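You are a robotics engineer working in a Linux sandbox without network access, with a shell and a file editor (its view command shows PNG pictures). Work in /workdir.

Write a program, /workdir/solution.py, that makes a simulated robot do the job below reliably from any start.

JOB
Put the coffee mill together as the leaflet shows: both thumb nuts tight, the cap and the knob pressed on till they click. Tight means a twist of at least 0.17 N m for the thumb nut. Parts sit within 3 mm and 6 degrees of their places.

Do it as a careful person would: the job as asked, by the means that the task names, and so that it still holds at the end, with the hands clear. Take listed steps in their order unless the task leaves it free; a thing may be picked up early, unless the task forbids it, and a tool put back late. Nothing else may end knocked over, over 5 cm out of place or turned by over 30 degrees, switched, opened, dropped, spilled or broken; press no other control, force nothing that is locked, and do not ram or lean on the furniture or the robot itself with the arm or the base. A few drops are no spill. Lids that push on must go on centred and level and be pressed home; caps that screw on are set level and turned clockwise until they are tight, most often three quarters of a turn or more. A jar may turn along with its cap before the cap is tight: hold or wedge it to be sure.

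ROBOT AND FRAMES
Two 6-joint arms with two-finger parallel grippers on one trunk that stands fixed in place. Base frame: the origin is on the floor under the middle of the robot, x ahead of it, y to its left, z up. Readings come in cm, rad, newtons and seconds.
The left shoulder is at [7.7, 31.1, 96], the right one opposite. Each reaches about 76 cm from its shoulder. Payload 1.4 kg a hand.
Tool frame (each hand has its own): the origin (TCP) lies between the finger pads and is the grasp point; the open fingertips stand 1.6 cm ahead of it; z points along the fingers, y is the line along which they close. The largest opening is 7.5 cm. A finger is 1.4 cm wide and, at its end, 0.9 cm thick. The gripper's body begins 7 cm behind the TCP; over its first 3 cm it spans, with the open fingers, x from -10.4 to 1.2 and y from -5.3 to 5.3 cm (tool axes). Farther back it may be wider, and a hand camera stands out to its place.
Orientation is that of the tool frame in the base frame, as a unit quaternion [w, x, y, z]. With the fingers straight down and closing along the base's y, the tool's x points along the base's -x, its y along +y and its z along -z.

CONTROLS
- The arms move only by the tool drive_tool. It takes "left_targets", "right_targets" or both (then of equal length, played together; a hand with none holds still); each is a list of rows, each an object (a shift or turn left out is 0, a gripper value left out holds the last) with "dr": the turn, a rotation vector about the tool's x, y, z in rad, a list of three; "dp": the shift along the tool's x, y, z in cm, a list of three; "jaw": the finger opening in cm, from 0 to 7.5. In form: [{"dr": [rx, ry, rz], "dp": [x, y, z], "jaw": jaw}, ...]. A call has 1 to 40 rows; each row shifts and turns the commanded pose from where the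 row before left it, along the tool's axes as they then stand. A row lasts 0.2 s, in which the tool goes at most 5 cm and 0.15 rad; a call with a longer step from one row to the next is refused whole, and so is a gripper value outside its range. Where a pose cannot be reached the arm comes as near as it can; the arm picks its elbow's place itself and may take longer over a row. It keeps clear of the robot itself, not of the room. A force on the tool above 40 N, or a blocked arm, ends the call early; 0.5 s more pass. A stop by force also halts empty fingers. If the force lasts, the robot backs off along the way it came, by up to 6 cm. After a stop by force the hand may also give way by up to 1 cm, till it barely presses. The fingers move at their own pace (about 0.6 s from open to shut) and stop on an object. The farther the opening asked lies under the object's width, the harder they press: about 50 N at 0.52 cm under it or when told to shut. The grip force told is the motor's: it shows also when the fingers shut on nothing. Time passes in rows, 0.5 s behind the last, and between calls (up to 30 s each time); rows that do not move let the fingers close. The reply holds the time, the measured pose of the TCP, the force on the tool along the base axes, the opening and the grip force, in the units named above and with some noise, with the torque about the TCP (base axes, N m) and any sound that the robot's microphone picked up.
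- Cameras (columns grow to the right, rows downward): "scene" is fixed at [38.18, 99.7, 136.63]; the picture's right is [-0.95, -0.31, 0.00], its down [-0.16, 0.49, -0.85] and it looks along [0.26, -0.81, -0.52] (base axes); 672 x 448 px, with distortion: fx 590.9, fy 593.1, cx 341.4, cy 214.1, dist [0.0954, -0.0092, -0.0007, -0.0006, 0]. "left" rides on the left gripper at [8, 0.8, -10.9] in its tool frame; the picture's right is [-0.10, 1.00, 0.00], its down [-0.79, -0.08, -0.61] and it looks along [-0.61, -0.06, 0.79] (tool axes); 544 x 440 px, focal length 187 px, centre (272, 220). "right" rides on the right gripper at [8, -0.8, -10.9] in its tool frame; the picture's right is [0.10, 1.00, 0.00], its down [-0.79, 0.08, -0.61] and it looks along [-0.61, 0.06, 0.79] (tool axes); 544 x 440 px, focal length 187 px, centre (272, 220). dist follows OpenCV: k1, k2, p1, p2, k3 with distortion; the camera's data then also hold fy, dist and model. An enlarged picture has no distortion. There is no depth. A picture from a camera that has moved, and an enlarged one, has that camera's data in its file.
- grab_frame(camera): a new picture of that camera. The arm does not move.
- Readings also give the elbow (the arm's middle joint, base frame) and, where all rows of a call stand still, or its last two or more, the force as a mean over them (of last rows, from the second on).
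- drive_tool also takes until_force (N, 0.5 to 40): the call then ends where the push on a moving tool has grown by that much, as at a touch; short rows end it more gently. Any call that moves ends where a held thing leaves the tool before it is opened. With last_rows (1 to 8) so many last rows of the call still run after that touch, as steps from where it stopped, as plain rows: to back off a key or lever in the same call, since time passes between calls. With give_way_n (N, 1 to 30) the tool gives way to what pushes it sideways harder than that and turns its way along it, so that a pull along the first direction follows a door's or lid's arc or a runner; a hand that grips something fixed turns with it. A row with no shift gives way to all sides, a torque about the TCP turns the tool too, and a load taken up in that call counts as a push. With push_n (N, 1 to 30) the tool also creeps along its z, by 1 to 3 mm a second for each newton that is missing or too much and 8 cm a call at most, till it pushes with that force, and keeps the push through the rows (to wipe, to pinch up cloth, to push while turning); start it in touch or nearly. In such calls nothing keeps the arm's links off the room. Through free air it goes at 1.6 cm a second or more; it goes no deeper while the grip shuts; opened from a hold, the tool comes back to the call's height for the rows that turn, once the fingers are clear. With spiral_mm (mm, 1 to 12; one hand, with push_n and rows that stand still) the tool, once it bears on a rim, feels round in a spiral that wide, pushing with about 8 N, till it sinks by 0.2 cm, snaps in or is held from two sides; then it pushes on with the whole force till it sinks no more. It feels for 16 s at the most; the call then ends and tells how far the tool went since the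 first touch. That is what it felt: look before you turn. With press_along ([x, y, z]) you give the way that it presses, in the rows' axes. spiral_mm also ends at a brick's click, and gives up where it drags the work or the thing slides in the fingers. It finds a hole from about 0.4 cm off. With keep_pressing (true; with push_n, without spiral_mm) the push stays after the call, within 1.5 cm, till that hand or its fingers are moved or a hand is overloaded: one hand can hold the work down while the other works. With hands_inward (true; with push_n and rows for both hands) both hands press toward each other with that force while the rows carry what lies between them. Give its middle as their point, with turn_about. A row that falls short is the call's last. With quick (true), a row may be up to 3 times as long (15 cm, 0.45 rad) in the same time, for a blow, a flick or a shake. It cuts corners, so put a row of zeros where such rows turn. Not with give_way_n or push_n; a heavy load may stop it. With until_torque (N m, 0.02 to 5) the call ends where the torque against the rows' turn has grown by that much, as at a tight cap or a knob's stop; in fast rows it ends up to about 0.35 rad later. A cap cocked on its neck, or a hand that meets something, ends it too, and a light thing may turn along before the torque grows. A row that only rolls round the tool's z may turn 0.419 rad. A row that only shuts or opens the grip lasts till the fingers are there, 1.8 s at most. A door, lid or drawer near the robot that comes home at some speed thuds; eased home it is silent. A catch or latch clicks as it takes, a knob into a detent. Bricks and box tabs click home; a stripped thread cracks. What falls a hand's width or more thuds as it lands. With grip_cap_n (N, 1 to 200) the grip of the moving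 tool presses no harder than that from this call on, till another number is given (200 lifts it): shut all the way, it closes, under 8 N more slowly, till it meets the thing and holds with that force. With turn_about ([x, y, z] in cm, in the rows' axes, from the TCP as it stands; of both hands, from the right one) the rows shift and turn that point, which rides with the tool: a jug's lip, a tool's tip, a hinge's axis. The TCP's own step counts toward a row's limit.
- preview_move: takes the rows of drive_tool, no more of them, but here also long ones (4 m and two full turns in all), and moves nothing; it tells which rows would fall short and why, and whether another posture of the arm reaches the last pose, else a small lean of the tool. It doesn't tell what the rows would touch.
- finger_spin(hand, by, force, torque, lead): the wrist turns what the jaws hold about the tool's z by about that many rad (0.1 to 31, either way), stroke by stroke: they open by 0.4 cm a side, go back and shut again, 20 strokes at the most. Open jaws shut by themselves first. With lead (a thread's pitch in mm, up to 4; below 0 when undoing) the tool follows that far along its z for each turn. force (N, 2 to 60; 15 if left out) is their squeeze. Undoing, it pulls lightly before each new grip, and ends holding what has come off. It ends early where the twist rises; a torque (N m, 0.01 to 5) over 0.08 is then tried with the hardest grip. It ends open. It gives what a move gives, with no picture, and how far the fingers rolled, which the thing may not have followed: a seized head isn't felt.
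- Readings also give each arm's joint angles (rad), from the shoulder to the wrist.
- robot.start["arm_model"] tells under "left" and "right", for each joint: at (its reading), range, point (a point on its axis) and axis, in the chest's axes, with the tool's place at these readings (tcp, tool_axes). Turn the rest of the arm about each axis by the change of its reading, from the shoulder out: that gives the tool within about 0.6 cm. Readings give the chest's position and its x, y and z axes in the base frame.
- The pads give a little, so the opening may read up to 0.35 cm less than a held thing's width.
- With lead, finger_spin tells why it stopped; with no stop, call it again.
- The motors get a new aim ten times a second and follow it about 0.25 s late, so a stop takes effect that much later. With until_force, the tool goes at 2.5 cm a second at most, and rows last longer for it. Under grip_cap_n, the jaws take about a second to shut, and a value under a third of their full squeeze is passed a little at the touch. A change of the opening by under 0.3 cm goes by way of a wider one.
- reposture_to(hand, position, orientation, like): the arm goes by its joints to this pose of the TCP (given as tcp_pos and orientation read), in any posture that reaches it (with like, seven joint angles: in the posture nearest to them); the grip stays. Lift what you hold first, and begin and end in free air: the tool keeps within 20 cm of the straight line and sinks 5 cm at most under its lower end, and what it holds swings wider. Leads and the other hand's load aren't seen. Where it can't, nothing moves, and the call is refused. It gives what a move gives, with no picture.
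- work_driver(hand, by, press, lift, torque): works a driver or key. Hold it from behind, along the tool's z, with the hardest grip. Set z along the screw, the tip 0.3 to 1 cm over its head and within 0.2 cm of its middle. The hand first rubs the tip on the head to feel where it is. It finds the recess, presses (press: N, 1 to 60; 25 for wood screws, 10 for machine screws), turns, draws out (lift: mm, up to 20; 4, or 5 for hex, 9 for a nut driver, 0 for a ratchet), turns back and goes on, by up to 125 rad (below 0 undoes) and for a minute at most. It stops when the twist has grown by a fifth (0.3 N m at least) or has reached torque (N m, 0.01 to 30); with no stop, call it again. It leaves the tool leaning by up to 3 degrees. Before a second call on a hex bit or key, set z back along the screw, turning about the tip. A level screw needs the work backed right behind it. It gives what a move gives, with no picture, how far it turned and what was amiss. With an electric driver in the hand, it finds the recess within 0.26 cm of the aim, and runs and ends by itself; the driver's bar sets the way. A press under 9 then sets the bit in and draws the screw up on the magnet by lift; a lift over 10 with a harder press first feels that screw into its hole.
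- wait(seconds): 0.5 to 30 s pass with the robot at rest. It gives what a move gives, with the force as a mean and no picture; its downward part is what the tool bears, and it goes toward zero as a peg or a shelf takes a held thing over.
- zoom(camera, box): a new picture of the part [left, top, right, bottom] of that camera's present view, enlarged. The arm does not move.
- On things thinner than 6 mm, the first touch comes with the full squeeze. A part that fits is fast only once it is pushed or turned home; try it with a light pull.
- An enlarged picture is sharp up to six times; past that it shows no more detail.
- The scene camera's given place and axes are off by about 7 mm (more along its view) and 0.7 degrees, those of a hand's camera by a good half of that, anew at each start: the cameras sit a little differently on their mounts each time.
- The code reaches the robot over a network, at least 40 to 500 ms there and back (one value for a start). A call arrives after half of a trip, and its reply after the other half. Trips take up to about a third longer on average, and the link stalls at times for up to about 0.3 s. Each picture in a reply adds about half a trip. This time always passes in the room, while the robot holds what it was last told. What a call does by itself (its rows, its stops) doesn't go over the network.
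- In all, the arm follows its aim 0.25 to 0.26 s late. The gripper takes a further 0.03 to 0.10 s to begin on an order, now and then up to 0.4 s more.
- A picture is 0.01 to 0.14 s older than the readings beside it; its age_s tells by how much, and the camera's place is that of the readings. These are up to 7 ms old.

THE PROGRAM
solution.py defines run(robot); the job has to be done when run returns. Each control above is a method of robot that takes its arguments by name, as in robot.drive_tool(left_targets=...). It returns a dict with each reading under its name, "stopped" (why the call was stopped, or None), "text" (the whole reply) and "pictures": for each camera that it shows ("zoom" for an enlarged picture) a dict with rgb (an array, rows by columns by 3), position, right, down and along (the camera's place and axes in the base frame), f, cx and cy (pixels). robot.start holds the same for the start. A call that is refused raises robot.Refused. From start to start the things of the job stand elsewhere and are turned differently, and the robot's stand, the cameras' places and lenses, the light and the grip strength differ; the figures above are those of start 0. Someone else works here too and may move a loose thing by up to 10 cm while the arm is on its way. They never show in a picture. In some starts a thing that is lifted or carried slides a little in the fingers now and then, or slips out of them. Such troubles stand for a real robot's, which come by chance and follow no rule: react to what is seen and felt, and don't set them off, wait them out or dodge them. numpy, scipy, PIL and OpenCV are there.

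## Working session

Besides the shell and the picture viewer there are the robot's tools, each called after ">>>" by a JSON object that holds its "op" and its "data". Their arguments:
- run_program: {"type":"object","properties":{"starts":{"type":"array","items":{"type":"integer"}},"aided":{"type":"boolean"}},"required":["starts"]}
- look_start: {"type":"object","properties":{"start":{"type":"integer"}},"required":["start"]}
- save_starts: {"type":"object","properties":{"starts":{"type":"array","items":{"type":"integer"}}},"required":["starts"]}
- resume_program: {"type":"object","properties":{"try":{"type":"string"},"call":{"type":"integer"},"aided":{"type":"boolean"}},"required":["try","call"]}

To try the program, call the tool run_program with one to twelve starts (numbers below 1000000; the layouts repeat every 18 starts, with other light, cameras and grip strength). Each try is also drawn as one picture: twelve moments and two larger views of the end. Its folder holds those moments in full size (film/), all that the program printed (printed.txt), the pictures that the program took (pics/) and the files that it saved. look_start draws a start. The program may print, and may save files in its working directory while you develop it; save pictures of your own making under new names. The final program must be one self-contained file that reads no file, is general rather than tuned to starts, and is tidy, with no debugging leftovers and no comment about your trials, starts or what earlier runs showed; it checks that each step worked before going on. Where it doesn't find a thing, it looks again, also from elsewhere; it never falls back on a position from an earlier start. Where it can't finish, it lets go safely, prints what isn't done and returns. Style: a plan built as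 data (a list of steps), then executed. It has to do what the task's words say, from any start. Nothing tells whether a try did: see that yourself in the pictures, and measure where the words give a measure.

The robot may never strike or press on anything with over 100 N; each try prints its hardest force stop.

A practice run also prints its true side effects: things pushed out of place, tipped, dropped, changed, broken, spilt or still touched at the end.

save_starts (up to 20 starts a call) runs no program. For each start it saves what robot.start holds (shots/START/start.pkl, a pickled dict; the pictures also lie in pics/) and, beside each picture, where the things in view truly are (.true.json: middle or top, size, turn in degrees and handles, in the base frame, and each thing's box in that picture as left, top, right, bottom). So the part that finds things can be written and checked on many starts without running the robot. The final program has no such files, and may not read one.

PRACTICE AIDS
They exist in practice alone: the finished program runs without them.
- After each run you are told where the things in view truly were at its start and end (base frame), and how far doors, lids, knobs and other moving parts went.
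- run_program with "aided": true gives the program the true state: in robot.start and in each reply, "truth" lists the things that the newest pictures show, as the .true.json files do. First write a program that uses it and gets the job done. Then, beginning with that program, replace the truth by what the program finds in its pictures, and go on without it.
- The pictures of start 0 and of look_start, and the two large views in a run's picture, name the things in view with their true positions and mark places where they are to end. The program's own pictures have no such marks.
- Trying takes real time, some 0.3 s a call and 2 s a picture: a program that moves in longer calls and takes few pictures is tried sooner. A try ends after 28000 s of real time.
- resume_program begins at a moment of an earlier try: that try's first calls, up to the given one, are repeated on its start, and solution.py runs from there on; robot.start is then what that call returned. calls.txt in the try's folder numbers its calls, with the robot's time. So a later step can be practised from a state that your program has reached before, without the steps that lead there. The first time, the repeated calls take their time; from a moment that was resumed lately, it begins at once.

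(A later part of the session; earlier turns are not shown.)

```bash
cd /workdir && cat src/d_arm.py src/e_search.py
```

```text
# ---------------------------------------------------------------- the arms

JOINTS = [0, 1, 3, 4, 5, 6]
TRAIL = np.array([0.28, 0.82, 0.61, 0.55, 0.38, 0.38]) * DEG   # by friction, each joint stays this far behind its aim
SCATTER = np.array([0.08, 0.2, 0.2, 0.2, 0.15, 0.15]) * DEG     # and comes to rest about this far off
STIFFNESS = np.array([80.0, 80.0, 80.0, 10.0, 10.0, 10.0])      # N m per rad
ELBOW_STRAIGHT, ELBOW_STEADY = 0.24, 0.9    # an arm that is stretched farther than the second angle sways
OPEN = 7.5


class Trouble(Exception):
    """A step did not go as planned."""


class Slipped(Trouble):
    """What the fingers held has left them."""


FAULTS = Trouble, ArithmeticError, LookupError, StopIteration, ValueError


def gap_between(T, target, point=None):
    """The shift of a point riding on T and the turn, both in base axes, that bring T to the target."""
    point = T[:3, 3] if point is None else point
    return np.r_[apply(target @ inv(T), point) - point, rotvec(target[:3, :3] @ T[:3, :3].T)]


def blend(a, b, share):
    gap = share * gap_between(a, b)
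    return pose(a[:3, 3] + gap[:3], rot(gap[3:]) @ a[:3, :3])


def eased(count):
    """Shares of a way, one for each row, that start and end slowly."""
    shares = np.arange(1, count + 1) / count
    return shares - 0.6 * np.sin(2 * math.pi * shares) / (2 * math.pi)


def size_of(gap, lever=20.0):
    return max(norm(gap[:3]), lever * norm(gap[3:]))


class Linkage:
    """The arm's kinematics as its motors tell them."""

    def __init__(self, model, chest):
        self.zero = np.array(model["at"])[JOINTS]
        self.limits = np.array(model["range"])[JOINTS].T
        self.limits[0, 2] = ELBOW_STRAIGHT + 0.15
        self.pivots = np.array(model["point"])[JOINTS] + chest
        self.axes = np.array([unit(model["axis"][k]) for k in JOINTS])
        self.tool = pose(np.add(model["tcp"], chest), Rotation.from_matrix(np.transpose(model["tool_axes"])).as_matrix())

    def unfold(self, q):
        """The tool's pose, and the pivots and axes of the joints."""
        T, pivots, axes = np.eye(4), [], []
        for pivot, axis, angle in zip(self.pivots, self.axes, q - self.zero):
            pivots.append(T[:3, :3] @ pivot + T[:3, 3])
            axes.append(T[:3, :3] @ axis)
            R = rot(axis * angle)
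            T = T @ pose(pivot - R @ pivot, R)
        return T @ self.tool, np.array(pivots), np.array(axes)

    def forward(self, q):
        """The tool's pose, and its Jacobian about the TCP in base axes."""
        T, pivots, axes = self.unfold(q)
        return T, np.c_[np.cross(axes, T[:3, 3] - pivots), axes].T

    def skeleton(self, q):
        """Points along the middle of the forearm, the hand and its camera."""
        T, pivots, _ = self.unfold(q)
        hand = apply(T, [(-4.4, 0, z) for z in (-24, -19, -14, -9)] + [(-1, 0, -3), (1, 0, -11), (6, 0, -12)])
        return np.vstack([np.linspace(pivots[2], pivots[3], 7), hand])

    def ease(self, q):
        """The least angle that a joint has left before its limit."""
        return float(min((q - self.limits[0]).min(), (self.limits[1] - q).min()))


class Calibration:
    """Learns from pictures how the tool's true pose differs from the one that the motors tell.

    A Kalman filter over the arm's footing, its joints' offsets and play, the tool's seat, and a local rest that fades.
    """

    PIVOT = np.array([45.0, 0.0, 85.0])
    LOCAL = np.r_[[0.12] * 3, [0.17 * DEG] * 3]

    def __init__(self, linkage):
        self.linkage = linkage
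        self.state = np.zeros(30)
        self.covariance = np.diag(np.r_[2, 2, 1, np.array([0.7, 1.2, 3, 0.5, 1, 1.5, 2.3, 1.5, 2.8]) * DEG,
                                        np.array([0.05, 0.15, 0.1, 0.1, 0.05, 0.05]) * DEG,
                                        [0.25] * 3, [0.4 * DEG] * 3, self.LOCAL] ** 2)

    def predict(self, q, slack=0.0):
        footing, offsets, play, seat, local = self.state.reshape(5, 6)
        T, J = self.linkage.forward(q + offsets + play * slack)
        T = shifted(turned(T @ from_twist(seat), footing[3:], self.PIVOT), footing[:3] + local[:3])
        return turned(T, local[3:], T[:3, 3]), J

    def features(self, q, slack):
        """How the tool's pose, along its own axes, depends on the state."""
        T, J = self.predict(q, slack)
        footing, back = np.eye(6), np.kron(np.eye(2), T[:3, :3].T)
        footing[:3, 3:] = np.cross(np.eye(3), T[:3, 3] - self.PIVOT).T
        return np.hstack([back @ footing, back @ J, back @ (J * slack), np.eye(6), back])

    def doubt(self, q, slack):
        F = self.features(q, slack)
        return F @ self.covariance @ F.T + np.linalg.inv(spread(0.02, 0.04))

    def fade(self, distance):
        keep = np.r_[np.ones(24), np.full(6, math.exp(-distance / 25))]
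        self.state *= keep
        self.covariance = self.covariance * np.outer(keep, keep) + np.diag((1 - keep ** 2) * np.r_[np.zeros(24), self.LOCAL] ** 2)

    def learn(self, q, slack, seen, covariance):
        doubt = self.doubt(q, slack)
        gain = self.covariance @ self.features(q, slack).T @ np.linalg.inv(doubt)
        self.covariance = self.covariance - gain @ (doubt - covariance) @ gain.T
        for _ in range(2):
            self.state += gain @ to_twist(inv(self.predict(q, slack)[0]) @ seen)


class Arm:
    """One arm with its hand and camera. All poses that it takes and tells are true ones, not those of the motors."""

    def __init__(self, robot, side):
        self.robot, self.side, self.other, self.held = robot, side, None, None
        start = robot.start
        self.linkage = Linkage(start["arm_model"][side], np.array(start["chest position"]))
        self.calibration = Calibration(self.linkage)
        self.base = self.linkage.pivots[0]
        self.tool = Body(side + " tool")
        self.fingers = Body(side + " fingers", parent=self.tool)
        self.palm = Body(side + " palm", PALM, parent=self.tool)
        self.q = self.aim = np.array(start[side + "_joint angles"])[JOINTS]
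        self.sag, self.trail, self.jaw = np.zeros(6), TRAIL.copy(), None
        self.take(start)
        self.aim = self.q.copy()
        view = start["pictures"][side]
        axes = Rotation.from_matrix(np.c_[view["right"], view["down"], view["along"]]).as_matrix()
        self.camera = Body(side + " camera", None, inv(self.linkage.forward(self.q)[0]) @ pose(view["position"], axes), self.tool)
        self.lens = Picture(view, self.camera)

    def take(self, reply):
        q = np.array(reply[self.side + "_joint angles"])[JOINTS]
        T, J = self.linkage.forward(q)
        q = q + J[:3].T @ np.linalg.solve(J[:3] @ J[:3].T + 200 * np.eye(3), reply[self.side + "_tcp_pos"] - T[:3, 3])
        self.calibration.fade(size_of(J @ (q - self.q)))
        self.q = q
        self.force = np.array(reply[self.side + "_wrist_force"])
        self.torque = np.array(reply[self.side + "_ft_torque"])
        jaw = float(np.clip(reply[self.side + "_grip_width"], 0, OPEN))
        if self.jaw is None or abs(jaw - self.jaw) > 0.06:
            self.jaw, self.fingers.shape = jaw, hand_shape(jaw)
        self.tool.T = self.calibration.predict(q, self.slack)[0]

    @property
    def T(self):
        return self.tool.T

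    @property
    def lag(self):
        """How far the joints are behind their aims, beyond what the load explains."""
        return self.aim - self.q - self.give(self.q)

    @property
    def slack(self):
        return np.clip(self.lag / self.trail, -1, 1)

    @property
    def strained(self):
        """Whether some joint is farther behind its aim than friction explains."""
        return bool((np.abs(self.lag) > self.trail + np.array([0.6, 1.0, 1.1, 1.4, 1.0, 1.0]) * DEG).any())

    def azimuth(self, point):
        return math.atan2(point[1] - self.base[1], point[0] - self.base[0])

    def gap_to_other(self, q, other_q=None):
        """Roughly the room between this arm at these joint angles and the other one."""
        theirs = self.other.linkage.skeleton(self.other.q if other_q is None else other_q)
        return float(np.linalg.norm(self.linkage.skeleton(q)[:, None] - theirs, axis=2).min()) - 10

    def prior(self):
        return self.calibration.predict(self.q, self.slack)[0], np.linalg.inv(self.calibration.doubt(self.q, self.slack))

    def learn(self, fit):
        self.calibration.learn(self.q, self.slack, self.T, np.linalg.inv(fit.information(self.tool)))
        self.tool.T = self.calibration.predict(self.q, self.slack)[0]

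    def joints_for(self, target, q=None):
        """The joint angles that put the tool at the target, or None."""
        q = np.array([-self.azimuth(target[:3, 3]), 0.6, 1.3, 0.7, 1.57, 0]) if q is None else q
        weights, last = np.array([1, 1, 1, 20, 20, 20.0]), np.inf
        for _ in range(30):
            T, J = self.calibration.predict(q)
            gap, J = weights * gap_between(T, target), weights[:, None] * J
            if norm(gap) < 0.005:
                return q
            if norm(gap) > 0.995 * last:
                break
            last = norm(gap)
            change = np.linalg.solve(J.T @ J + 0.2 * np.eye(6), J.T @ gap)
            q = np.clip(q + change * min(1, 0.5 / np.abs(change).max()), *self.linkage.limits)
        return None

    def jacobian(self, point=None):
        J = self.calibration.predict(self.q)[1]
        if point is not None:
            J[:3] += np.cross(J[3:].T, point - self.T[:3, 3]).T
        return J

    def play(self, aims, jaw=None, jaw_first=False, **options):
        """Gives the motors these joint aims, one a row, and the fingers an opening: meanwhile, or first."""
        rows = [{"dp": [0, 0, 0]}] if jaw_first or not aims else []
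        before, here = self.aim, self.linkage.forward(self.aim)[0]
        for aim in aims:
            there, first = self.linkage.forward(aim)[0], here
            count = int(size_of(gap_between(here, there), 33) / 4.8) + 1
            for k in range(count):
                step = blend(first, there, (k + 1) / count)
                twist = to_twist(inv(here) @ step)
                rows.append({"dp": twist[:3].tolist(), "dr": twist[3:].tolist()})
                here = step
            self.aim = aim
        if jaw is not None:
            rows[0]["jaw"] = float(np.clip(jaw, 0, OPEN))
        for first in range(0, len(rows), 40):
            try:
                reply = self.robot.drive_tool(**{self.side + "_targets": rows[first:first + 40]}, **options)
            except self.robot.Refused as refusal:
                self.aim = before
                raise Trouble(f"a move of the {self.side} arm was refused: {refusal}") from refusal
            self.take(reply)
            self.other.take(reply)
            if self.held and re.search(r"heard:.*(snap|click)", reply["text"]):
                self.held.clicked = True
            stop = reply["stopped"] or next((line for line in reply["text"].splitlines() if "out of reach" in line), "")
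            if stop:
                self.aim = self.q.copy()
            if "left the tool" in stop or (self.held and self.jaw < 0.35 * self.held.kind.width):
                raise Slipped(f"the part slipped out of the {self.side} hand")
            if stop:
                raise Trouble(f"the {self.side} arm stopped: {stop}")
        return reply

    def follow(self, poses, jaw=None, free=True, push=(0, 0, 0), **options):
        """Passes through the poses, aiming ahead of each joint by what holds it back.

        free: it touches nothing, so that its lag tells its friction; push: a force (N, base axes) that it is to exert.
        """
        aims, q, mark, way, lead = [], self.q, self.q, np.zeros(6), self.slack
        for target in poses:
            q = self.joints_for(target, q)
            if q is None:
                raise Trouble(f"the {self.side} arm does not reach that far")
            moved = np.abs(q - mark) > 0.6 * SCATTER
            way, mark = np.where(moved, np.sign(q - mark), way), np.where(moved, q, mark)
            aims.append(q + self.give(q, push) + np.where(way, way, lead) * self.trail)
        reply = self.play(aims, jaw, **options)
        if free:
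            surprise = np.clip(np.abs(way) * self.lag - way * self.trail, -2 * SCATTER, 2 * SCATTER)
            self.sag += 0.07 * surprise
            self.trail = np.clip(self.trail + 0.05 * way * surprise, 0.6 * TRAIL, 1.6 * TRAIL)
        return reply

    def give(self, q, push=(0, 0, 0)):
        """How far the soft joints give way when the fingertips bear their load and exert a force."""
        force = np.add(push, UP * (self.held.kind.weight if self.held else 0.0))
        if not force.any():
            return self.sag
        T, J = self.calibration.predict(q)
        return self.sag + J.T @ np.r_[force, np.cross(T[:3, :3] @ (0, 0, 1.0), force)] / 100 / STIFFNESS

    def twist(self, point):
        """The torque (N m) on the tool about the vertical through a point."""
        return float(self.torque[2] + np.cross(self.T[:3, 3] - point, self.force)[2] / 100)

    def relax(self):
        """Stops pushing."""
        self.play([self.q + self.give(self.q)])

    def move(self, *waypoints, step=3.0, jaw=None, free=True):
        """Straight from waypoint to waypoint, by about a step (cm) a row, easing in and out."""
        poses = []
        for a, b in zip((self.T,) + waypoints, waypoints):
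            poses += [blend(a, b, share) for share in eased(int(1.3 * size_of(gap_between(a, b)) / step) + 1)]
        return self.follow(poses, jaw, free)

    def settle(self, target, side, ahead, turn, point, way=UP, tries=8):
        """Nudges the fewest joints till a point on the tool is at its target.

        It may stay off by side across the way and by ahead along it (cm), and by a turn (degrees).
        """
        riding, weights = apply(inv(self.T), point), np.eye(6) / (turn * DEG)
        weights[:3, :3] = np.eye(3) / side + np.outer(way, way) * (1 / ahead - 1 / side)
        for attempt in range(tries + 1):
            point = apply(self.T, riding)
            gap = weights @ gap_between(self.T, target, point)
            if max(norm(gap[:3] - way * (gap[:3] @ way)), abs(gap[:3] @ way), norm(gap[3:])) < 1:
                return True
            if attempt == tries or (attempt and self.strained):
                return False
            J = weights @ self.jacobian(point)
            noise, options = ((J * SCATTER) ** 2).sum(0), []
            for chosen in np.array(list(itertools.product((False, True), repeat=6))[1:]):
                change = np.zeros(6)
                change[chosen] = np.linalg.solve(J[:, chosen].T @ J[:, chosen] + np.eye(chosen.sum()) * 100, J[:, chosen].T @ gap)
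                options.append((norm(gap - J @ change) ** 2 + 0.5 * noise[chosen].sum() + 0.03 * chosen.sum(), change))
            self.nudge(min(options, key=lambda option: option[0])[1])

    def nudge(self, change):
        """Moves some joints by small angles and leaves the others stuck where they are."""
        way = np.sign(change)
        lead = way * np.clip(way * self.lag, 0.85 * self.trail, self.trail + 3 * SCATTER)
        idle = np.clip(self.lag, -0.75 * self.trail, 0.75 * self.trail)
        return self.play([self.q + self.give(self.q) + np.where(way, change + lead, idle)])

    def brace(self, target):
        """Takes up the joints' friction in the directions toward a target, so that they will all start together."""
        q = self.joints_for(target, self.q)
        if q is not None:
            way = np.sign(q - self.q) * (np.abs(q - self.q) > 0.6 * SCATTER)
            self.play([np.where(way, self.q + self.give(self.q) + 0.75 * way * self.trail, self.aim)])

    def dip(self, target, point, way, gap=0.65, depth=0.4):
        """Lowers a point on the tool through its target by the shoulder alone, which keeps it exactly on one arc."""
        riding = apply(inv(self.T), point)
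        rate = self.jacobian(point)[:, 1]
        per_cm, mark = 1 / (rate[:3] @ way), apply(target, riding)
        above = shifted(turned(target, -gap * per_cm * rate[3:], mark), -gap * per_cm * rate[:3])
        self.settle(above, 0.06, 0.3, 1.2, point, unit(per_cm * rate[:3]))
        self.nudge(np.eye(6)[1] * per_cm * max(0.1, depth + (mark - apply(self.T, riding)) @ way))

    def open(self, width=OPEN):
        self.play([], width)

    def shut(self, force):
        self.play([], 0, grip_cap_n=force)
        return self.jaw

    def picture(self, point=None, radius=0.0):
        """The camera's whole view, or an enlargement of what lies within a radius of a point."""
        if point is None:
            return Picture(self.robot.grab_frame(camera=self.side)["pictures"][self.side], self.camera)
        local, size = apply(inv(self.camera.world), point), self.lens.size
        half = size / 2 * np.clip(2 * self.lens.f * radius / max(local[2], 1.0) / size[1], 1 / 6, 1)
        middle = np.clip(self.lens.pixels(local), half, size - half)
        reply = self.robot.zoom(camera=self.side, box=np.r_[middle - half, middle + half].tolist())
        return Picture(reply["pictures"]["zoom"], self.camera)


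# ---------------------------------------------------------------- finding things in a picture

def level_grid(middle, radius, step):
    a = np.arange(-radius, radius + 1e-6, step)
    return np.stack(np.meshgrid(a, a, [0.0]), -1).reshape(-1, 3) + middle


def hues(colours):
    return np.log((colours[..., [0, 2]] + 4) / (colours[..., 1:2] + 4))


def search(picture, shape, spots, turns, slack, others=(), keep=6):
    """The poses, among all spots and turns, at which the shape's edges find most support; the best first."""
    probe, found = Body("probe", shape), []
    cells = np.unique(np.floor((spots - spots.min(0)) / 14), axis=0, return_inverse=True)[1].ravel() if len(spots) else []
    for cell in set(cells):
        group = spots[cells == cell]
        middle = group[np.argmin(np.linalg.norm(group - group.mean(0), axis=1))]
        for turn in turns:
            probe.T = pose(middle - turn @ shape.middle * [1, 1, 0], turn)
            outline = Outline(picture, probe, others, 70)
            if len(outline) > 12:
                scores = outline.scores(group - middle, slack)
                for _ in range(3):
                    best = np.argmax(scores)
                    found.append((scores[best], shifted(probe.T, group[best] - middle)))
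                    scores[np.linalg.norm(group - group[best], axis=1) < 3 * slack] = 0
    chosen = []
    for _, T in sorted(found, key=lambda entry: -entry[0]):
        if len(chosen) < keep and all(size_of(gap_between(T, other), shape.reach) > 4 * slack for other in chosen):
            chosen.append(T)
    return chosen


def yaws(middle, span, step):
    """Turns about the vertical, in degrees."""
    return [rot(UP * angle * DEG) for angle in np.arange(middle - span / 2, middle + span / 2, step)]


def in_sight(eye, points, screens):
    """Those of the points that none of the screens hides from the eye."""
    for screen in screens:
        back = inv(screen.world)
        points = points[~screen.shape.hides(apply(back, eye), apply(back, points))]
    return points


def colour_gap(picture, part, others):
    """How far the colour seen on a part is from that of its kind."""
    uv = picture.project(in_sight(picture.camera.place, apply(part.world, part.kind.skin), {part, *others}))
    uv = uv[picture.inside(uv)]
    if len(uv) < 5:
        return math.inf
    return part.kind.colour_gap(np.median(hues(picture.read(picture.smooth, uv[None])[0]), axis=0))
```

```bash
cd /workdir && cat src/f_bench.py src/g_room.py src/h_scout.py
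```

```text
# ---------------------------------------------------------------- what is known about the work bench

GOOD_MATCH, FAIR_MATCH = 0.68, 0.55
COLOUR_TOLERANCE = 0.45


class Part(Body):
    def __init__(self, kind, T):
        super().__init__(kind.name, kind.shape, T)
        self.kind = kind
        self.seat = None    # the seat that it is in, or on its way into
        self.clicked = False


class Bench:
    """The mill, the trays and the parts, as the hand cameras have seen them."""

    def __init__(self, robot):
        self.left, self.right = self.arms = Arm(robot, "left"), Arm(robot, "right")
        self.left.other, self.right.other = self.right, self.left
        self.mill, self.trays, self.parts, self.stands = None, [], [], []

    @property
    def solids(self):
        return [self.mill] * bool(self.mill) + self.parts + self.stands

    @property
    def screens(self):
        """Everything that may hide something from a camera."""
        return self.solids + [body for arm in self.arms for body in (arm.fingers, arm.palm)]

    def on_floor(self, spots):
        """The spots moved up or down on to the tray or table beneath them."""
        spots = np.array(spots, float).reshape(-1, 3)
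        spots[:, 2] = TABLE
        for tray in self.trays:
            spots[(np.abs(apply(inv(tray.world), spots)) < TRAY.high)[:, :2].all(1), 2] += TRAY_FLOOR
        return spots

    def beside_mill(self, arm):
        return self.mill.place + (0, math.copysign(27, arm.base[1]), 0)

    def place_camera(self, arm):
        """Finds from the sight of its own fingers where a camera sits on its hand."""
        picture, nominal = arm.picture(apply(arm.T, (0, 0, -1.0)), 4.6), arm.camera.T
        shifts = np.vstack([level_grid(UP * z, 1.2, 0.15) for z in np.arange(-1.6, 1.7, 0.2)])
        scores = Outline(picture, arm.fingers, [arm.palm], 120).scores(shifts @ arm.T[:3, :3].T, 0.1)
        arm.camera.T = shifted(nominal, -shifts[np.argmax(scores)])
        fit = Fit([(picture, arm.fingers)], {arm.camera: (nominal, spread([0.4, 0.4, 0.6], 0.3))}, [arm.palm])
        if fit.match(arm.fingers) < FAIR_MATCH:
            arm.camera.T = nominal
            raise Trouble(f"the {arm.side} camera does not make out its fingers")

    def find_mill(self, arm):
        """Searches the whole view for the mill. The first sight of it fixes the frame for both arms."""
        picture, prior, screens = arm.picture(), arm.prior(), [arm.fingers, arm.palm]
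        spots = level_grid((arm.base[0] + 48, 0, TABLE), 36, 0.6)
        spots = spots[picture.inside(picture.project(spots), 30) & (np.abs(spots[:, 0] - arm.base[0] - 48) < 22)]
        probe = Body("mill", MILL)

        def attempt():
            priors = {arm.tool: prior, probe: (probe.T, spread([5, 5, 0.01], [0.01, 0.01, 10]))}
            for width in (1.6, 0.5):
                fit = Fit([(picture, probe)], priors, screens, width)
            return fit.match(probe), fit

        if best_of(probe, search(picture, MILL, spots, yaws(-90, 110, 8), 0.7, screens, 8), attempt, [arm.tool])[0] < 0.62:
            arm.tool.T = prior[0]
            raise Trouble("the mill is not to be seen")
        self.mill = self.mill or Body("mill", MILL, pose(probe.place, yaw_of(probe.T)))
        arm.tool.T = self.mill.T @ inv(probe.T) @ arm.T
        arm.learn(Fit([(picture, self.mill), (arm.picture(self.mill.place + 5 * UP, 10), self.mill)], {arm.tool: prior}, screens))

    def orient(self, arm):
        """Takes a picture and learns from the mill and the trays in it where the hand truly is, and if the mill has shifted."""
        picture, prior, mill = arm.picture(), arm.prior(), self.mill.T
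        priors = {arm.tool: prior, self.mill: (mill, spread([0.03, 0.03, 1e-4], [1e-4, 1e-4, 0.3]))}
        marks, doubt = [self.mill] + self.trays, np.linalg.inv(prior[1])
        width = float(np.clip(2 * math.sqrt(doubt[:3, :3].trace() + 400 * doubt[3:, 3:].trace()), 0.5, 2.0))
        rng, results = np.random.default_rng(0), []
        for attempt in range(12):
            arm.tool.T = prior[0] @ from_twist(bool(attempt) * 1.5 * rng.multivariate_normal(np.zeros(6), doubt))
            self.mill.T = mill
            for band in [width + 0.1 * attempt] + [0.4] * (width > 0.9 or attempt > 0):
                fit = Fit([(picture, mark) for mark in marks], priors, self.screens, band)
            worst = min([fit.match(mark) for mark in marks if sum(map(len, fit.support.get(mark, []))) > 100], default=1)
            results.append((fit.match(*marks) - max(0.0, FAIR_MATCH - worst), fit, arm.T, self.mill.T))
            if results[-1][0] > GOOD_MATCH:
                break
        score, fit, arm.tool.T, self.mill.T = max(results, key=lambda result: result[0])
        if score < 0.5:
            arm.tool.T, self.mill.T = prior[0], mill
            raise Trouble(f"the {arm.side} camera does not make out the mill and the trays")
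        arm.learn(fit)
        return picture

    def find_tray(self, arm):
        """Searches the arm's side of the mill for a tray."""
        picture = self.orient(arm)
        spots = level_grid(self.beside_mill(arm), 12, 0.5)
        spots = spots[picture.inside(picture.project(spots), 80)]
        tray = Body("tray", TRAY)

        def attempt():
            for width in (1.2, 0.4):
                fit = Fit([(picture, tray), (picture, self.mill)],
                          {arm.tool: arm.prior(), tray: (tray.T, spread([2, 2, 0.01], [0.01, 0.01, 5]))}, self.screens, width)
            arm.tool.T = arm.prior()[0]
            return fit.match(tray), fit

        if best_of(tray, search(picture, TRAY, spots, yaws(-90, 70, 2.5), 0.5, self.screens, 5), attempt)[0] < 0.62:
            raise Trouble(f"no tray is to be seen on the {arm.side}")
        tray.T = pose((*tray.place[:2], TABLE), yaw_of(tray.T))
        self.trays.append(tray)
        return tray

    def fit_standing(self, part, picture, width):
        """Fits a part that stands upright; tells how well its edges and its colour agree."""
        information = spread([0.6, 0.6, width / 6], [0.1, 2 if part.name == "crank" else 0.1, 10 if part.kind.period else 0.01])
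        fit = Fit([(picture, part)], {part: (part.T, information)}, self.screens, width)
        return fit.match(part) - max(0.0, colour_gap(picture, part, self.screens) - COLOUR_TOLERANCE), fit

    def find_part(self, arm, kind, picture, middle, radius):
        """Searches round a place for an upright part not yet known, and checks it in an enlarged picture."""
        shape = kind.shape
        slack = 0.3 if kind.period > 90 else 0.17
        spots = self.on_floor(level_grid(middle, radius, 1.3 * slack))
        if kind.name == "crank":
            spots = np.vstack([spots, spots + UP])
        uv = picture.project(spots + UP * shape.middle[2])
        keep = picture.inside(uv, 5)
        keep &= kind.colour_gap(hues(picture.smooth[tuple(np.clip(uv, 0, picture.size - 1).astype(int).T[::-1])])) < 1.5 * COLOUR_TOLERANCE
        keep &= picture.near_edge(uv, 0.6 * min(shape.high - shape.low) * picture.f / norm(middle - picture.camera.place))
        for body in self.solids:
            keep &= body.shape.distance(apply(inv(body.world), spots + 0.3 * UP)) > 0.5
        step = min(kind.period, 1.6 * slack / shape.reach / DEG) if kind.period else 1
        turns = yaws(0, kind.period, step) if kind.name not in ("spindle", "cone burr") and kind.period else [np.eye(3)]
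        candidates = [Part(kind, T) for T in search(picture, shape, spots[keep], turns, slack, self.screens)]
        scores = [self.fit_standing(part, picture, 2 * slack)[0] for part in candidates]
        for score, part in sorted(zip(scores, candidates), key=lambda entry: -entry[0])[:3]:
            if score > 0.5 and self.examine(arm, part) > FAIR_MATCH:
                self.add(part)
                return part
        return None

    def add(self, part):
        """Notes a part, and with the first sight of the spindle or the crank what it rests on."""
        self.parts.append(part)
        shape = {"spindle": SPINDLE_STAND, "crank": CRANK_RESTS}.get(part.name)
        if shape and not any(stand.shape is shape for stand in self.stands):
            self.stands.append(Body("stand", shape, part.T))

    def examine(self, arm, part, width=0.3):
        """Fits a standing part to an enlarged picture of it."""
        shape = part.shape
        picture = arm.picture(apply(part.world, shape.middle), shape.reach + 0.6)
        first, angles = part.T, (0, 30, -30) if part.name in ("spindle", "cone burr") else (0,)
        score, _ = best_of(part, [first @ pose(turn=angle * DEG) for angle in angles], lambda: self.fit_standing(part, picture, width))
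        part.T = min(part.kind.twins(part.T), key=lambda twin: abs(wrap(yaw_of(twin) - yaw_of(first))))
        return score


# ---------------------------------------------------------------- keeping clear of things

@functools.lru_cache(maxsize=None)
def hand_points(jaw):
    """Points on the outside of a hand, with the straight lines that span the hollow front edges of its fingers."""
    spans = [np.linspace((-0.65, side * (jaw / 2 + 0.2), 1.6), (-10.4, side * (jaw / 2 + 1), -5.7), 20) for side in (1, -1)]
    return np.vstack([hand_shape(jaw).skin(0.5), HAND_BULK.skin(1.3), *spans])


def backed(tool, distance):
    return tool @ pose((0, 0, -distance))


def between(a, b, spacing):
    count = int(size_of(gap_between(a, b)) / spacing) + 1
    return [blend(a, b, (k + 1) / count) for k in range(count)]


def shortest_path(nodes, linked):
    """The poses that lead from the first node to the second one in few and short legs, or None."""
    length = np.array([[size_of(gap_between(a, b)) for b in nodes] for a in nodes])
    heap, reached = [(0.0, 0.0, [0])], set()
    while heap:
        _, cost, path = heapq.heappop(heap)
        last = path[-1]
        if last in reached or (len(path) > 1 and not linked(nodes[path[-2]], nodes[last])):
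            continue
        if last == 1:
            return [nodes[k] for k in path[1:]]
        reached.add(last)
        for k in set(range(len(nodes))) - reached:
            total = cost + length[last, k] + 4
            heapq.heappush(heap, (total + length[k, 1] + 4 * (k != 1), total, path + [k]))
    return None


@dataclass
class Grasp:
    """A way to take a part from one pose to another."""

    arm: Arm
    score: float
    hold: np.ndarray    # the tool in the part's frame
    source: np.ndarray  # the part's poses, of all that look the same
    goal: np.ndarray


class Planner(Bench):
    """Chooses grasps and ways for the hands."""

    berth = 8.0     # the room that the arms keep between them

    def obstacles(self, *skipped):
        walls = [Body("tray", TRAY_WALLS, tray.T) for tray in self.trays] + [Body("robot", ROBOT_BODY)]
        return [body for body in self.solids + walls if body not in skipped]

    @staticmethod
    def room(points, poses, obstacles):
        """For the table and each obstacle, and for each pose, how far the points stay from it, up to 3 cm."""
        cloud = np.stack([apply(T, points) for T in poses])
        low, high = cloud.min(1), cloud.max(1)
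        room = np.full((len(obstacles) + 1, len(poses)), 3.0)
        room[-1] = np.minimum(low[:, 2] - TABLE, 3)
        for row, body in zip(room, obstacles):
            corners = apply(body.world, list(itertools.product(*zip(body.shape.low, body.shape.high))))
            near, far, back = corners.min(0) - 3, corners.max(0) + 3, inv(body.world)
            for k in np.flatnonzero((high > near).all(1) & (low < far).all(1)):
                close = cloud[k][((cloud[k] > near) & (cloud[k] < far)).all(1)]
                row[k] = body.shape.distance(apply(back, close)).min(initial=3.0)
        return room

    def comfort(self, arm, poses, jaw, obstacles, bend=0.0):
        """How well the arm can work at all of these tool poses, with its elbow bent so far at least; -inf if it cannot."""
        aside = wrap(heading_of(poses[0]) - arm.azimuth(poses[0][:3, 3]))
        q, ease = None, 0.45
        for T in poses:
            q = arm.joints_for(T, q) if abs(aside) < 85 * DEG else None
            if q is None or q[2] < bend:
                return -math.inf
            ease = min(ease, arm.linkage.ease(q))
        room = self.room(hand_points(round(min(jaw, OPEN), 1)), poses, obstacles).min(1)
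        if room.min() < 0.1 or ease < 0.08:
            return -math.inf
        return 3 * ease - 0.4 * aside ** 2 - (np.maximum(1.2 - room, 0) ** 2).sum()

    def ways_to_hold(self, part, T, lift, bend=0.0):
        """For each way of holding a part that is at T and comes or goes by lift: the comfort and the best pose like T."""
        kind, obstacles, ways = part.kind, self.obstacles(part), {}
        for arm, heading, tilt in itertools.product(self.arms, kind.headings, kind.tilts):
            hold = kind.hold(heading, tilt)
            options = [(self.comfort(arm, [twin @ hold, shifted(twin @ hold, lift), backed(twin @ hold, 4)],
                                     kind.width + 2, obstacles, bend), twin) for twin in kind.twins(T)]
            best = max(options, key=lambda option: option[0])
            if best[0] > -math.inf:
                ways[arm, heading, tilt] = best
        return ways

    def stroke(self, arm, place, hold, jaw, obstacles):
        """The widest range of headings, from high to low, through which a hand can swing round a place."""
        middle = arm.azimuth(place)
        best, run, q = [], [], None
        for heading in middle + np.arange(88, -89, -4) * DEG:
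            tool = pose(place, heading) @ hold
            q = arm.joints_for(tool, q)
            steady = q is not None and arm.linkage.ease(q) > 0.15 and q[2] > ELBOW_STEADY
            fits = steady and self.room(hand_points(jaw), [tool], obstacles).min() > 0.45
            run = run + [heading] if fits else []
            best = max(best, run, key=len)
        return (best[0], best[-1]) if best else (middle, middle)

    @staticmethod
    def best_grasp(kind, sources, goals):
        """The best of the ways to hold a part that suit both its source and its goal, or None."""
        grasps = [Grasp(way[0], sources[way][0] + goals[way][0] - 3 * ((way[2] - 33) * DEG) ** 2, kind.hold(*way[1:]),
                        sources[way][1], goals[way][1]) for way in sources if way in goals]
        return max(grasps, key=lambda grasp: grasp.score, default=None)

    def free_spots(self, part):
        """Places on the trays with room for the part and a hand, those that suit both arms first."""
        spots = np.vstack([apply(tray.T, level_grid(UP * TRAY_FLOOR, 15, 1.5)) for tray in self.trays])
        room = np.min([body.shape.distance(apply(inv(body.world), spots)) - 2 for body in self.solids if body is not part], axis=0)
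        inner = np.max([(TRAY.high - np.abs(apply(inv(tray.T), spots)))[:, :2].min(1) - 1.3 for tray in self.trays], axis=0)
        spots = spots[np.minimum(room, inner) > min(part.shape.high[:2]) + 0.5]
        far = np.max([np.linalg.norm((spots - arm.base)[:, :2], axis=1) for arm in self.arms], axis=0)
        chosen = []
        for spot in spots[np.argsort(far)]:
            if all(norm(spot - other) > 3.5 for other in chosen):
                chosen.append(spot)
        return chosen

    def route(self, arm, goal, jaw):
        """Waypoints that take the hand and its load to the goal, with more room the farther they are from both ends."""
        points, other = hand_points(round(jaw, 1)), arm.other
        if arm.held:
            points = np.vstack([points, apply(arm.held.T, arm.held.kind.skin)])
        obstacles = self.obstacles(arm.held) + [other.fingers, Body("hand", HAND_BULK, other.T)]
        apart = min(arm.gap_to_other(arm.q) - 0.5, self.berth - 2)
        ends = [(T[:3, 3], self.room(points, [T], obstacles).min()) for T in (arm.T, goal)]

        def passable(poses, growth):
            places = np.array([T[:3, 3] for T in poses])
            wanted = np.min([room - 0.1 + growth * np.linalg.norm(places - end, axis=1) for end, room in ends], axis=0)
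            if (self.room(points, poses, obstacles).min(0) < np.minimum(wanted, 1.3 + 4 * growth)).any():
                return False
            q = None
            return all((q := arm.joints_for(T, q)) is not None and arm.gap_to_other(q) > apart for T in poses[::-3])

        stops = [shifted(T, rise * UP + pull * unit((arm.base - T[:3, 3]) * [1, 1, 0]))
                 for T in (arm.T, goal) for rise in (0, 4, 9, 15, 22) for pull in (0, 7, 15) if rise or pull]
        stops += [backed(T, back) for T in (arm.T, goal) for back in (5, 10)]
        for growth in (0.3, 0.1, 0.0):
            nodes = [arm.T, goal] + [T for T in stops if passable([T], growth)]
            path = shortest_path(nodes, lambda a, b: passable(between(a, b, 1.5), growth))
            if path:
                return path
        raise Trouble(f"the {arm.side} hand finds no free way")

    def make_way(self, arm, poses):
        """Rests the other hand if it is near where this one is to go."""
        joints = [arm.joints_for(T) for T in poses]
        if any(q is not None and arm.gap_to_other(q) < self.berth for q in joints):
            self.rest(arm.other)

    def travel(self, arm, goal, jaw=None):
        self.make_way(arm, between(arm.T, goal, 8))
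        arm.move(*self.route(arm, goal, max(arm.jaw, jaw or 0)), jaw=jaw)

    @staticmethod
    def viewpoint(arm, middle, heading, distance, height, tilt):
        """The tool pose that has the camera at a level distance from a place and a height over the table."""
        eye = np.r_[middle[:2] - distance * np.array([math.cos(heading), math.sin(heading)]), TABLE + height]
        return finger_pose(arm.camera.T[:3, 3], eye, heading, tilt * DEG)

    def rest(self, arm):
        """Takes a hand out of the way, to its own side."""
        goal = tool_pose((30, 1.4 * arm.base[1], 100), 0, 20 * DEG)
        if size_of(gap_between(arm.T, goal)) > 4:
            arm.move(*self.route(arm, goal, arm.jaw))

    def watch(self, arm, part, work=()):
        """Puts a hand where its camera has a side view of a part on the mill, or of where the other hand is to hold it."""
        other, middle = arm.other, self.mill.place
        busy = [q for T in (other.T, *work) if (q := other.joints_for(T)) is not None]
        tool = work[-1] if work else other.T
        points = apply(tool @ part.T if work else part.world, part.kind.skin)
        screens = [body for body in self.solids if body is not part] + [Body("hand", shape, tool) for shape in (other.fingers.shape, PALM)]
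        views = []
        for aside, distance in itertools.product(range(-35, 36, 10), (35, 41, 47)):
            heading = arm.azimuth(middle) + aside * DEG
            view = self.viewpoint(arm, middle, heading, distance, 27, 40)
            seen = len(in_sight(apply(view, arm.camera.T[:3, 3]), points, screens))
            views.append((seen * (0.3 + abs(math.sin(heading - heading_of(tool)))) / distance, view))
        for _, view in sorted(views, key=lambda entry: -entry[0]):
            if self.comfort(arm, [view], OPEN, self.obstacles()) > -1 and \
                    all(arm.gap_to_other(arm.joints_for(view), q) > self.berth + 1 for q in busy):
                if size_of(gap_between(arm.T, view)) > 4:
                    arm.move(*self.route(arm, view, OPEN), jaw=OPEN)
                    self.orient(arm)
                    arm.learn(Fit([(arm.picture(middle + 6 * UP, 10), self.mill)], {arm.tool: arm.prior()}, self.screens))
                return
        self.rest(arm)


# ---------------------------------------------------------------- looking round

class Scout(Planner):
    """Takes the cameras to where they can find things."""

    def get_bearings(self):
        """Finds the cameras on the hands, then the mill and a tray on each side of it."""
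        for arm in self.arms:
            side = np.sign(arm.base[1])
            views = [tool_pose((x, side * y, 101), -side * heading * DEG, tilt * DEG)
                     for x, y, heading, tilt in ((36, 22, 15, 25), (32, 26, 30, 32), (33, 15, 0, 32), (38, 32, 45, 25))]
            self.try_views(arm, views, lambda: (self.place_camera(arm), self.find_mill(arm)))
        for arm in self.arms:
            middle = self.beside_mill(arm)
            views = [self.viewpoint(arm, middle, arm.azimuth(middle) + aside * DEG, distance, 32, 30)
                     for aside, distance in ((0, 30), (25, 32), (-25, 32), (0, 24))]
            self.try_views(arm, views, lambda: self.find_tray(arm))
            self.look_over(arm, self.trays[-1].place, 0)

    def try_views(self, arm, views, action):
        for attempt, view in enumerate(views, 1):
            try:
                self.travel(arm, view, OPEN)
                return action()
            except Trouble:
                if attempt == len(views):
                    raise

    def missing(self):
        return [kind for kind in KINDS.values() for _ in range(kind.count - sum(part.kind is kind for part in self.parts))]

    def look_over(self, arm, middle, aside):
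        """Searches the bench round a place for the parts whose places are not known."""
        view = self.viewpoint(arm, middle, arm.azimuth(middle) + aside * DEG, 28, 31, 30)
        if size_of(gap_between(arm.T, view)) > 6:
            self.travel(arm, view, OPEN)
        self.orient(arm)
        picture = arm.picture(middle + 3 * UP, 17)
        for kind in self.missing():
            self.find_part(arm, kind, picture, middle, 17)

    def find(self, kind):
        """A loose part of the kind, looked for from more and more places if none is known."""
        places = [(arm, tray.place, aside) for aside in (0, 25, -25) for arm, tray in zip(self.arms, self.trays)]
        places += [(arm, self.mill.place + (ahead, math.copysign(out, arm.base[1]), 0), 0)
                   for ahead, out in ((-10, 8), (-8, 40), (10, 12)) for arm in self.arms]
        for arm, middle, aside in places + [(None, None, None)]:
            part = next((part for part in self.parts if part.kind is kind and not part.seat), None)
            if part:
                return part
            if arm is None:
                raise Trouble(f"the {kind.name} is nowhere to be seen")
            try:
                self.look_over(arm, middle, aside)
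            except Trouble:
                continue
```

```bash
cd /workdir && cat src/i_hands.py src/j_fit.py
```

```text
# ---------------------------------------------------------------- handling parts

GRIP_FORCE = 40


def carrying(arm, T):
    """The tool pose that has the held part at T."""
    return T @ inv(arm.held.T)


class Handler(Scout):
    """Picks parts up, keeps track of them in the fingers and puts them down."""

    def reach_for(self, arm, part, hold, jaw):
        """Brings the open fingers round a part, looking at it once more on the way."""
        self.travel(arm, shifted(backed(part.T @ hold, 4.5), 1.5 * UP), OPEN if not part.seat else jaw)
        self.orient(arm)
        if self.examine(arm, part, 0.6) < 0.5:
            self.parts.remove(part)
            raise Trouble(f"the {part.name} is not where it was")
        target = part.T @ hold
        arm.move(shifted(backed(target, 1.5), 0.5 * UP), jaw=jaw, step=2)
        arm.move(shifted(target, 0.1 * UP), step=0.7)
        arm.settle(target, 0.2, 0.13, 1.5, apply(arm.T, FINGER_CORNER))

    def grip(self, part, grasp):
        arm, kind = grasp.arm, part.kind
        part.T = grasp.source
        jaw = min(kind.width + 2.6, OPEN)
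        self.reach_for(arm, part, grasp.hold, jaw)
        if not -0.6 < arm.shut(GRIP_FORCE) - kind.width < 0.35:
            arm.open(jaw)
            self.withdraw(arm)
            raise Trouble(f"the fingers did not get hold of the {kind.name}")
        part.attach(arm.tool)
        arm.held = part
        part.T = shifted(part.T, (0, -apply(part.T, kind.grip)[1], 0))

    def pick(self, part, grasp, lift):
        self.grip(part, grasp)
        grasp.arm.move(shifted(grasp.arm.T, lift), step=1.2)
        self.inspect(grasp.arm)

    @staticmethod
    def in_hand(part, slide):
        """What is known of a held part: the pads centre it and keep it parallel, but it may slide and swing between them."""
        about = part.T @ pose(part.kind.grip)
        to_tool = np.kron(np.eye(2), part.T[:3, :3])
        to_tool[:3, 3:] = np.cross(np.eye(3), about[:3, 3] - part.T[:3, 3]).T @ part.T[:3, :3]
        return part.T, to_tool.T @ spread([slide, 0.06, slide], [2, 10 * slide, 2]) @ to_tool

    def inspect(self, arm):
        """Finds from an enlarged picture how the part sits in the fingers."""
        part, first = arm.held, arm.held.T
        picture = arm.picture(apply(part.world, part.shape.middle), part.shape.reach + 0.8)
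        down = unit(-arm.T[2, :3] * (1, 0, 1))
        ahead, grip = np.cross((0, 1, 0), down), apply(first, part.kind.grip)

        def attempt():
            moved = part.T is not first
            fit = Fit([(picture, part)], {part: self.in_hand(part, 0.25)}, self.screens, 0.35)
            return fit.match(part) - 0.03 * moved, fit

        slides = [0 * down, 0.45 * down, 0.9 * down, 0.6 * ahead, -0.6 * ahead]
        starts = [shifted(turned(first, (0, swing * DEG, 0), grip), slide) for slide in slides for swing in (0, 12, -12)]
        starts += [T for swing in (0, 6, -6) for T in part.kind.swung(turned(first, (0, swing * DEG, 0), grip))[1:]]
        return best_of(part, [first] + starts[1:], attempt)[0]

    def release(self, arm):
        part, arm.held = arm.held, None
        arm.relax()
        part.attach(None)
        arm.follow([arm.T], min(part.kind.width + 1.2, OPEN), free=False)
        self.withdraw(arm)

    @staticmethod
    def withdraw(arm):
        arm.move(backed(arm.T, 1.5), step=0.8, free=False)
        arm.move(shifted(backed(arm.T, 2.5), UP))
        arm.open()

    def put_down(self, arm, T):
        self.travel(arm, carrying(arm, shifted(T, 2.5 * UP)))
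        self.orient(arm)
        self.inspect(arm)
        arm.move(carrying(arm, shifted(T, 0.4 * UP)), step=1)
        arm.settle(carrying(arm, shifted(T, 0.4 * UP)), 0.5, 0.3, 1.5, arm.held.place)
        arm.follow([carrying(arm, shifted(T, 0.15 * UP)), carrying(arm, T)], free=False, push=-(1.5 + arm.held.kind.weight) * UP)
        part = arm.held
        self.release(arm)
        part.T = pose(self.on_floor(part.place)[0], yaw_of(part.T))
        self.orient(arm)
        self.examine(arm, part, 0.5)

    def set_aside(self, arm):
        """Puts the held part down wherever there is room for it and for the hand."""
        part, obstacles = arm.held, self.obstacles(arm.held)
        for spot in self.free_spots(part):
            poses = [pose(spot, turn * DEG) for turn in range(0, 360, 15)]
            options = [(self.comfort(arm, [carrying(arm, shifted(T, 0.3 * UP))], part.kind.width + 2, obstacles), T) for T in poses
                       if self.room(part.kind.skin, [shifted(T, 0.2 * UP)], obstacles).min() > 0.15]
            comfort, T = max(options, key=lambda option: option[0], default=(-math.inf, None))
            if comfort > -1:
                return self.put_down(arm, T)
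        raise Trouble(f"there is no room to put the {part.name} down")

    def fetch(self, kind, goal, way_out):
        """Gets a part into a hand that can also take it to a goal, by way of a nearer spot if need be."""
        part = self.find(kind)
        lift = UP * (3.0 if kind.name == "spindle" else 2.0)
        sources = self.ways_to_hold(part, part.T, lift)
        for bend in (ELBOW_STEADY - 0.1, 0.0):
            goals = self.ways_to_hold(part, goal, way_out, bend)
            if not self.best_grasp(kind, sources, goals) and (grasp := self.relay(part, sources, goals, lift)):
                self.pick(part, grasp, lift)
                self.put_down(grasp.arm, grasp.goal)
                sources = self.ways_to_hold(part, part.T, lift)
            if grasp := self.best_grasp(kind, sources, goals):
                self.pick(part, grasp, lift)
                return grasp.arm
        raise Trouble(f"no hand can take the {kind.name} to its place")

    def relay(self, part, sources, goals, lift):
        """A grasp that moves the part to a spot from which a hand can take it on to its goal, or None."""
        kind, obstacles = part.kind, self.obstacles(part)
        spots = self.free_spots(part)[:12] if sources and goals and kind.name != "spindle" else []
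        for spot, turn in itertools.product(spots, (0, 35, -35, 70, -70) if kind.period > 90 else (0,)):
            T = pose(spot, yaw_of(part.T) + turn * DEG)
            if self.room(kind.skin, [shifted(T, 0.2 * UP)], obstacles).min() > 0.15:
                ways = self.ways_to_hold(part, T, lift)
                if self.best_grasp(kind, ways, goals) and (grasp := self.best_grasp(kind, sources, ways)):
                    return grasp
        return None


# ---------------------------------------------------------------- putting the mill together

@dataclass(frozen=True)
class Seat:
    """Where a part belongs. Distances are in cm along the way in, counted back from the seat."""

    part: str
    guide: str          # the thing in whose frame the position is given
    position: tuple
    clear: float        # from here on the part touches nothing
    mouth: float        # here the close fit begins
    loose: float = 0.0  # it slides as far as here, and has to be pushed, pressed or screwed on the rest of the way
    rock: float = 0.0   # degrees, by which it is turned to and fro where it catches
    way: tuple = (0, 0, -1)
    nose: tuple = (0, 0, 0)     # the point of the part that goes in first


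class Fitter(Handler):
    """Takes parts to their seats."""

    def mounted(self, name):
        return next(body for body in self.solids if body.name == name)

    def guide(self, seat):
        return self.mounted(seat.guide)

    def part_in(self, seat):
        return next((part for part in self.parts if part.seat is seat), None)

    def way(self, seat):
        return self.guide(seat).world[:3, :3] @ seat.way

    def at(self, seat, distance, like=None):
        """The part's pose at a distance from its seat; of those that look the same, the one turned most like a pose."""
        T = self.guide(seat).world @ pose(np.subtract(seat.position, np.multiply(distance, seat.way)))
        if like is None:
            return T
        turn, period = yaw_of(inv(T) @ like), KINDS[seat.part].period * DEG
        return T @ pose(turn=turn - wrap(turn, period) if period else turn)

    def distance(self, part, seat):
        return float((self.at(seat, 0)[:3, 3] - part.place) @ self.way(seat))

    def measure(self, part, seat, pictures, starts, prior, width):
        """Fits a part, the thing that it goes on and both hands to pictures, from the best of several first poses."""
        guide = self.guide(seat)
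        marks = [part, self.mill] + [body for body in self.parts
                                     if body is not part and guide is not self.mill and guide in (body, body.parent)]
        priors = {hand.tool: hand.prior() for hand in self.arms}
        if guide is not self.mill:
            priors[guide] = guide.T, spread(0.05, [1, 1, 3])

        def attempt():
            fit = Fit(list(itertools.product(pictures, marks)), {**priors, part: prior()}, self.screens, width)
            return fit.match(part), fit

        match, fit = best_of(part, starts, attempt, list(priors))
        for hand in self.arms:
            hand.learn(fit)
        return match

    def sight(self, arm, seat):
        """Measures with both cameras where the held part is, and the thing that it goes on."""
        part = arm.held
        point = apply(part.world, seat.nose) + self.way(seat) * np.clip(self.distance(part, seat) - seat.mouth - 1, -1, 1)
        radius = max(3.2, 1.1 * part.shape.reach * (part.name != "spindle"))
        if part.name == "crank":
            point = apply(part.world, part.shape.middle)
        pictures = [arm.picture()] + [hand.picture(point, radius + 1.5 * (hand is not arm)) for hand in self.arms]
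        if self.measure(part, seat, pictures, part.kind.swung(part.T), lambda: self.in_hand(part, 0.15), 0.45) < 0.3:
            raise Trouble(f"the {part.name} is not to be made out in the fingers")

    def straighten(self):
        """Takes the spindle to stand upright in its bearing, as it does when a hand leads it there."""
        spindle = self.mounted("spindle")
        spindle.T = pose(spindle.T[:3, 3] * UP, yaw_of(spindle.T))

    def present(self, arm, seat):
        """Carries the held part to just before the mouth of its seat."""
        part, obstacles = arm.held, self.obstacles(arm.held)
        like = max(part.kind.twins(self.at(seat, 0)), key=lambda T: self.comfort(
            arm, [carrying(arm, self.at(seat, d, T)) for d in (seat.loose, seat.clear + 2)], part.kind.width + 2, obstacles))

        def tool(distance):
            return carrying(arm, self.at(seat, distance, like))

        def nose():
            return apply(part.world, seat.nose)

        self.make_way(arm, [tool(seat.loose)])
        self.travel(arm, tool(seat.clear + 2))
        self.watch(arm.other, part, [tool(seat.loose), tool(seat.mouth + 0.5)])
        self.orient(arm)
        self.inspect(arm)
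        self.sight(arm, seat)
        arm.settle(tool(seat.clear + 1.6), 0.2, 0.5, 1.5, nose(), self.way(seat))
        if seat.clear > seat.mouth:
            arm.move(tool(seat.mouth + 3), step=1.5)
            arm.settle(tool(seat.mouth + 2.5), 0.15, 0.5, 1.0, nose(), self.way(seat))
        arm.move(tool(seat.mouth + 0.75), step=0.6)

    def insert(self, arm, seat):
        """Lines the held part up and slides it in. Where it catches, it draws back a little and lines it up anew."""
        part, like = arm.held, arm.held.world
        for attempt in range(7):
            self.sight(arm, seat)
            if part.seat and seat.guide == "spindle":
                self.straighten()
            way = self.way(seat)
            aside = 0.08 * (attempt > 1) * rot(way * 2.5 * attempt) @ self.mill.T[:3, 0]

            def tool(distance):
                return shifted(carrying(arm, self.at(seat, distance, like)), aside)

            if not part.seat and abs(way[2]) > 0.5:
                arm.dip(tool(seat.mouth), apply(part.world, seat.nose), way)
            elif not part.seat:
                arm.settle(tool(seat.mouth + 0.4), 0.07, 0.25, 1.0, apply(part.world, seat.nose), way)
            force, sweep = part.kind.weight * abs(way[2]) + 2.5, min(0.25 + 0.06 * attempt, 0.35 if seat.guide == "spindle" else 0.5)
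            left = seat.loose + self.feed(arm, tool(seat.loose), way, force, sweep, seat.rock * DEG)
            part.seat = seat if left < max(seat.mouth - 0.9, seat.loose + 0.3) else None
            if left < seat.loose + 0.3 or (attempt > 1 and left < seat.mouth - 1.5 and seat.guide == "spindle"):
                return
            arm.move(tool(left + 0.5 if part.seat else seat.mouth + 0.7), step=0.5, free=False)
        raise Trouble(f"the {part.name} does not go in")

    @staticmethod
    def feed(arm, home, way, force, sweep=0.15, rock=0.0):
        """Moves the tool leg by leg to a pose and tells what is left of the way.

        Where it is held up, it pushes lightly and feels round in a spiral as wide as the sweep, turning to and fro.
        """
        def left():
            return float((home[:3, 3] - arm.T[:3, 3]) @ way)

        arm.brace(shifted(arm.T, way))
        leg = 0.8
        while left() > 0.35:
            before = left()
            goal, leg = max(0.15, before - leg), 1.2
            arm.move(shifted(home, -goal * way), step=0.45, free=False)
            if left() > goal + 0.45 or left() > before - 0.1:
                before, across = left(), unit(np.cross(way, (1, 0.3, 0.2)))
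                here, pivot = shifted(home, -before * way), (arm.held or arm.tool).place
                arm.follow([shifted(turned(here, rock * math.sin(4 * a) * way, pivot), sweep * math.sin(a) * rot(7 * a * way) @ across)
                            for a in np.linspace(0, math.pi, 30)], free=False, push=force * way)
                if left() > before - 0.25:
                    return left()
        arm.follow([shifted(home, -0.5 * left() * way)] * 2, free=False, push=force * way)
        return left()

    def locate(self, arm, part, seat, far):
        """Looks along the way into a seat, out to a distance, for a part that no hand holds; tells if it is there."""
        way, shape, like = self.way(seat), part.shape, part.world
        middle = apply(self.at(seat, far / 2, like), shape.middle)
        self.orient(arm)
        pictures = [hand.picture(middle, shape.reach + far / 2 + 0.5) for hand in self.arms]
        distances = np.arange(0, far, 0.08)
        part.T = self.at(seat, far / 2, like)
        outlines = [outline for picture in pictures if len(outline := Outline(picture, part, self.screens)) > 10]
        scores = sum(len(outline) * outline.scores(np.outer(far / 2 - distances, way), 0.1) for outline in outlines)
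        starts = [T for distance in {0.0, seat.loose, distances[np.argmax(scores)]} for T in part.kind.swung(self.at(seat, distance, like))]
        return self.measure(part, seat, [arm.picture()] + pictures, starts, lambda: (part.T, spread(0.15, 3)), 0.35) > 0.45

    def take_hold(self, part, seat):
        """Grips a part that is already on its way into its seat."""
        ways = self.ways_to_hold(part, part.T, self.way(seat) * (self.distance(part, seat) - seat.loose))
        grasp = self.best_grasp(part.kind, ways, ways)
        if grasp is None:
            raise Trouble(f"no hand can get at the {part.name}")
        self.grip(part, grasp)
        return grasp.arm

    def bring(self, seat):
        """Slides a part into a seat, from wherever it is, and tells the arm that holds it."""
        arm = next((arm for arm in self.arms if arm.held), None)
        if arm is None and self.part_in(seat):
            arm = self.take_hold(self.part_in(seat), seat)
        elif arm is None:
            arm = self.fetch(KINDS[seat.part], self.at(seat, seat.loose), -self.way(seat) * (seat.clear - seat.loose + 2))
        if not arm.held.seat:
            self.present(arm, seat)
        self.insert(arm, seat)
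        return arm

    def within(self, part, seat, distance):
        return self.distance(part, seat) < 1.2 * distance + 0.33

    def confirm(self, arm, part, seat, distance):
        """Checks that a part which has been let go is within a distance of its seat, from elsewhere if need be."""
        first = part.world
        far = float(np.clip(self.distance(part, seat), seat.loose, seat.clear)) + 0.6
        for again, hand in enumerate((arm, arm, arm.other)):
            part.T = first
            if again:
                self.watch(hand, part)
            if self.locate(hand, part, seat, seat.clear if again == 2 else far):
                break
        else:
            self.parts.remove(part)
            raise Trouble(f"the {part.name} is not to be seen in its place")
        part.seat = seat
        if not self.within(part, seat, distance):
            raise Trouble(f"the {part.name} is {self.distance(part, seat) - distance:.1f} cm short of its place")
```

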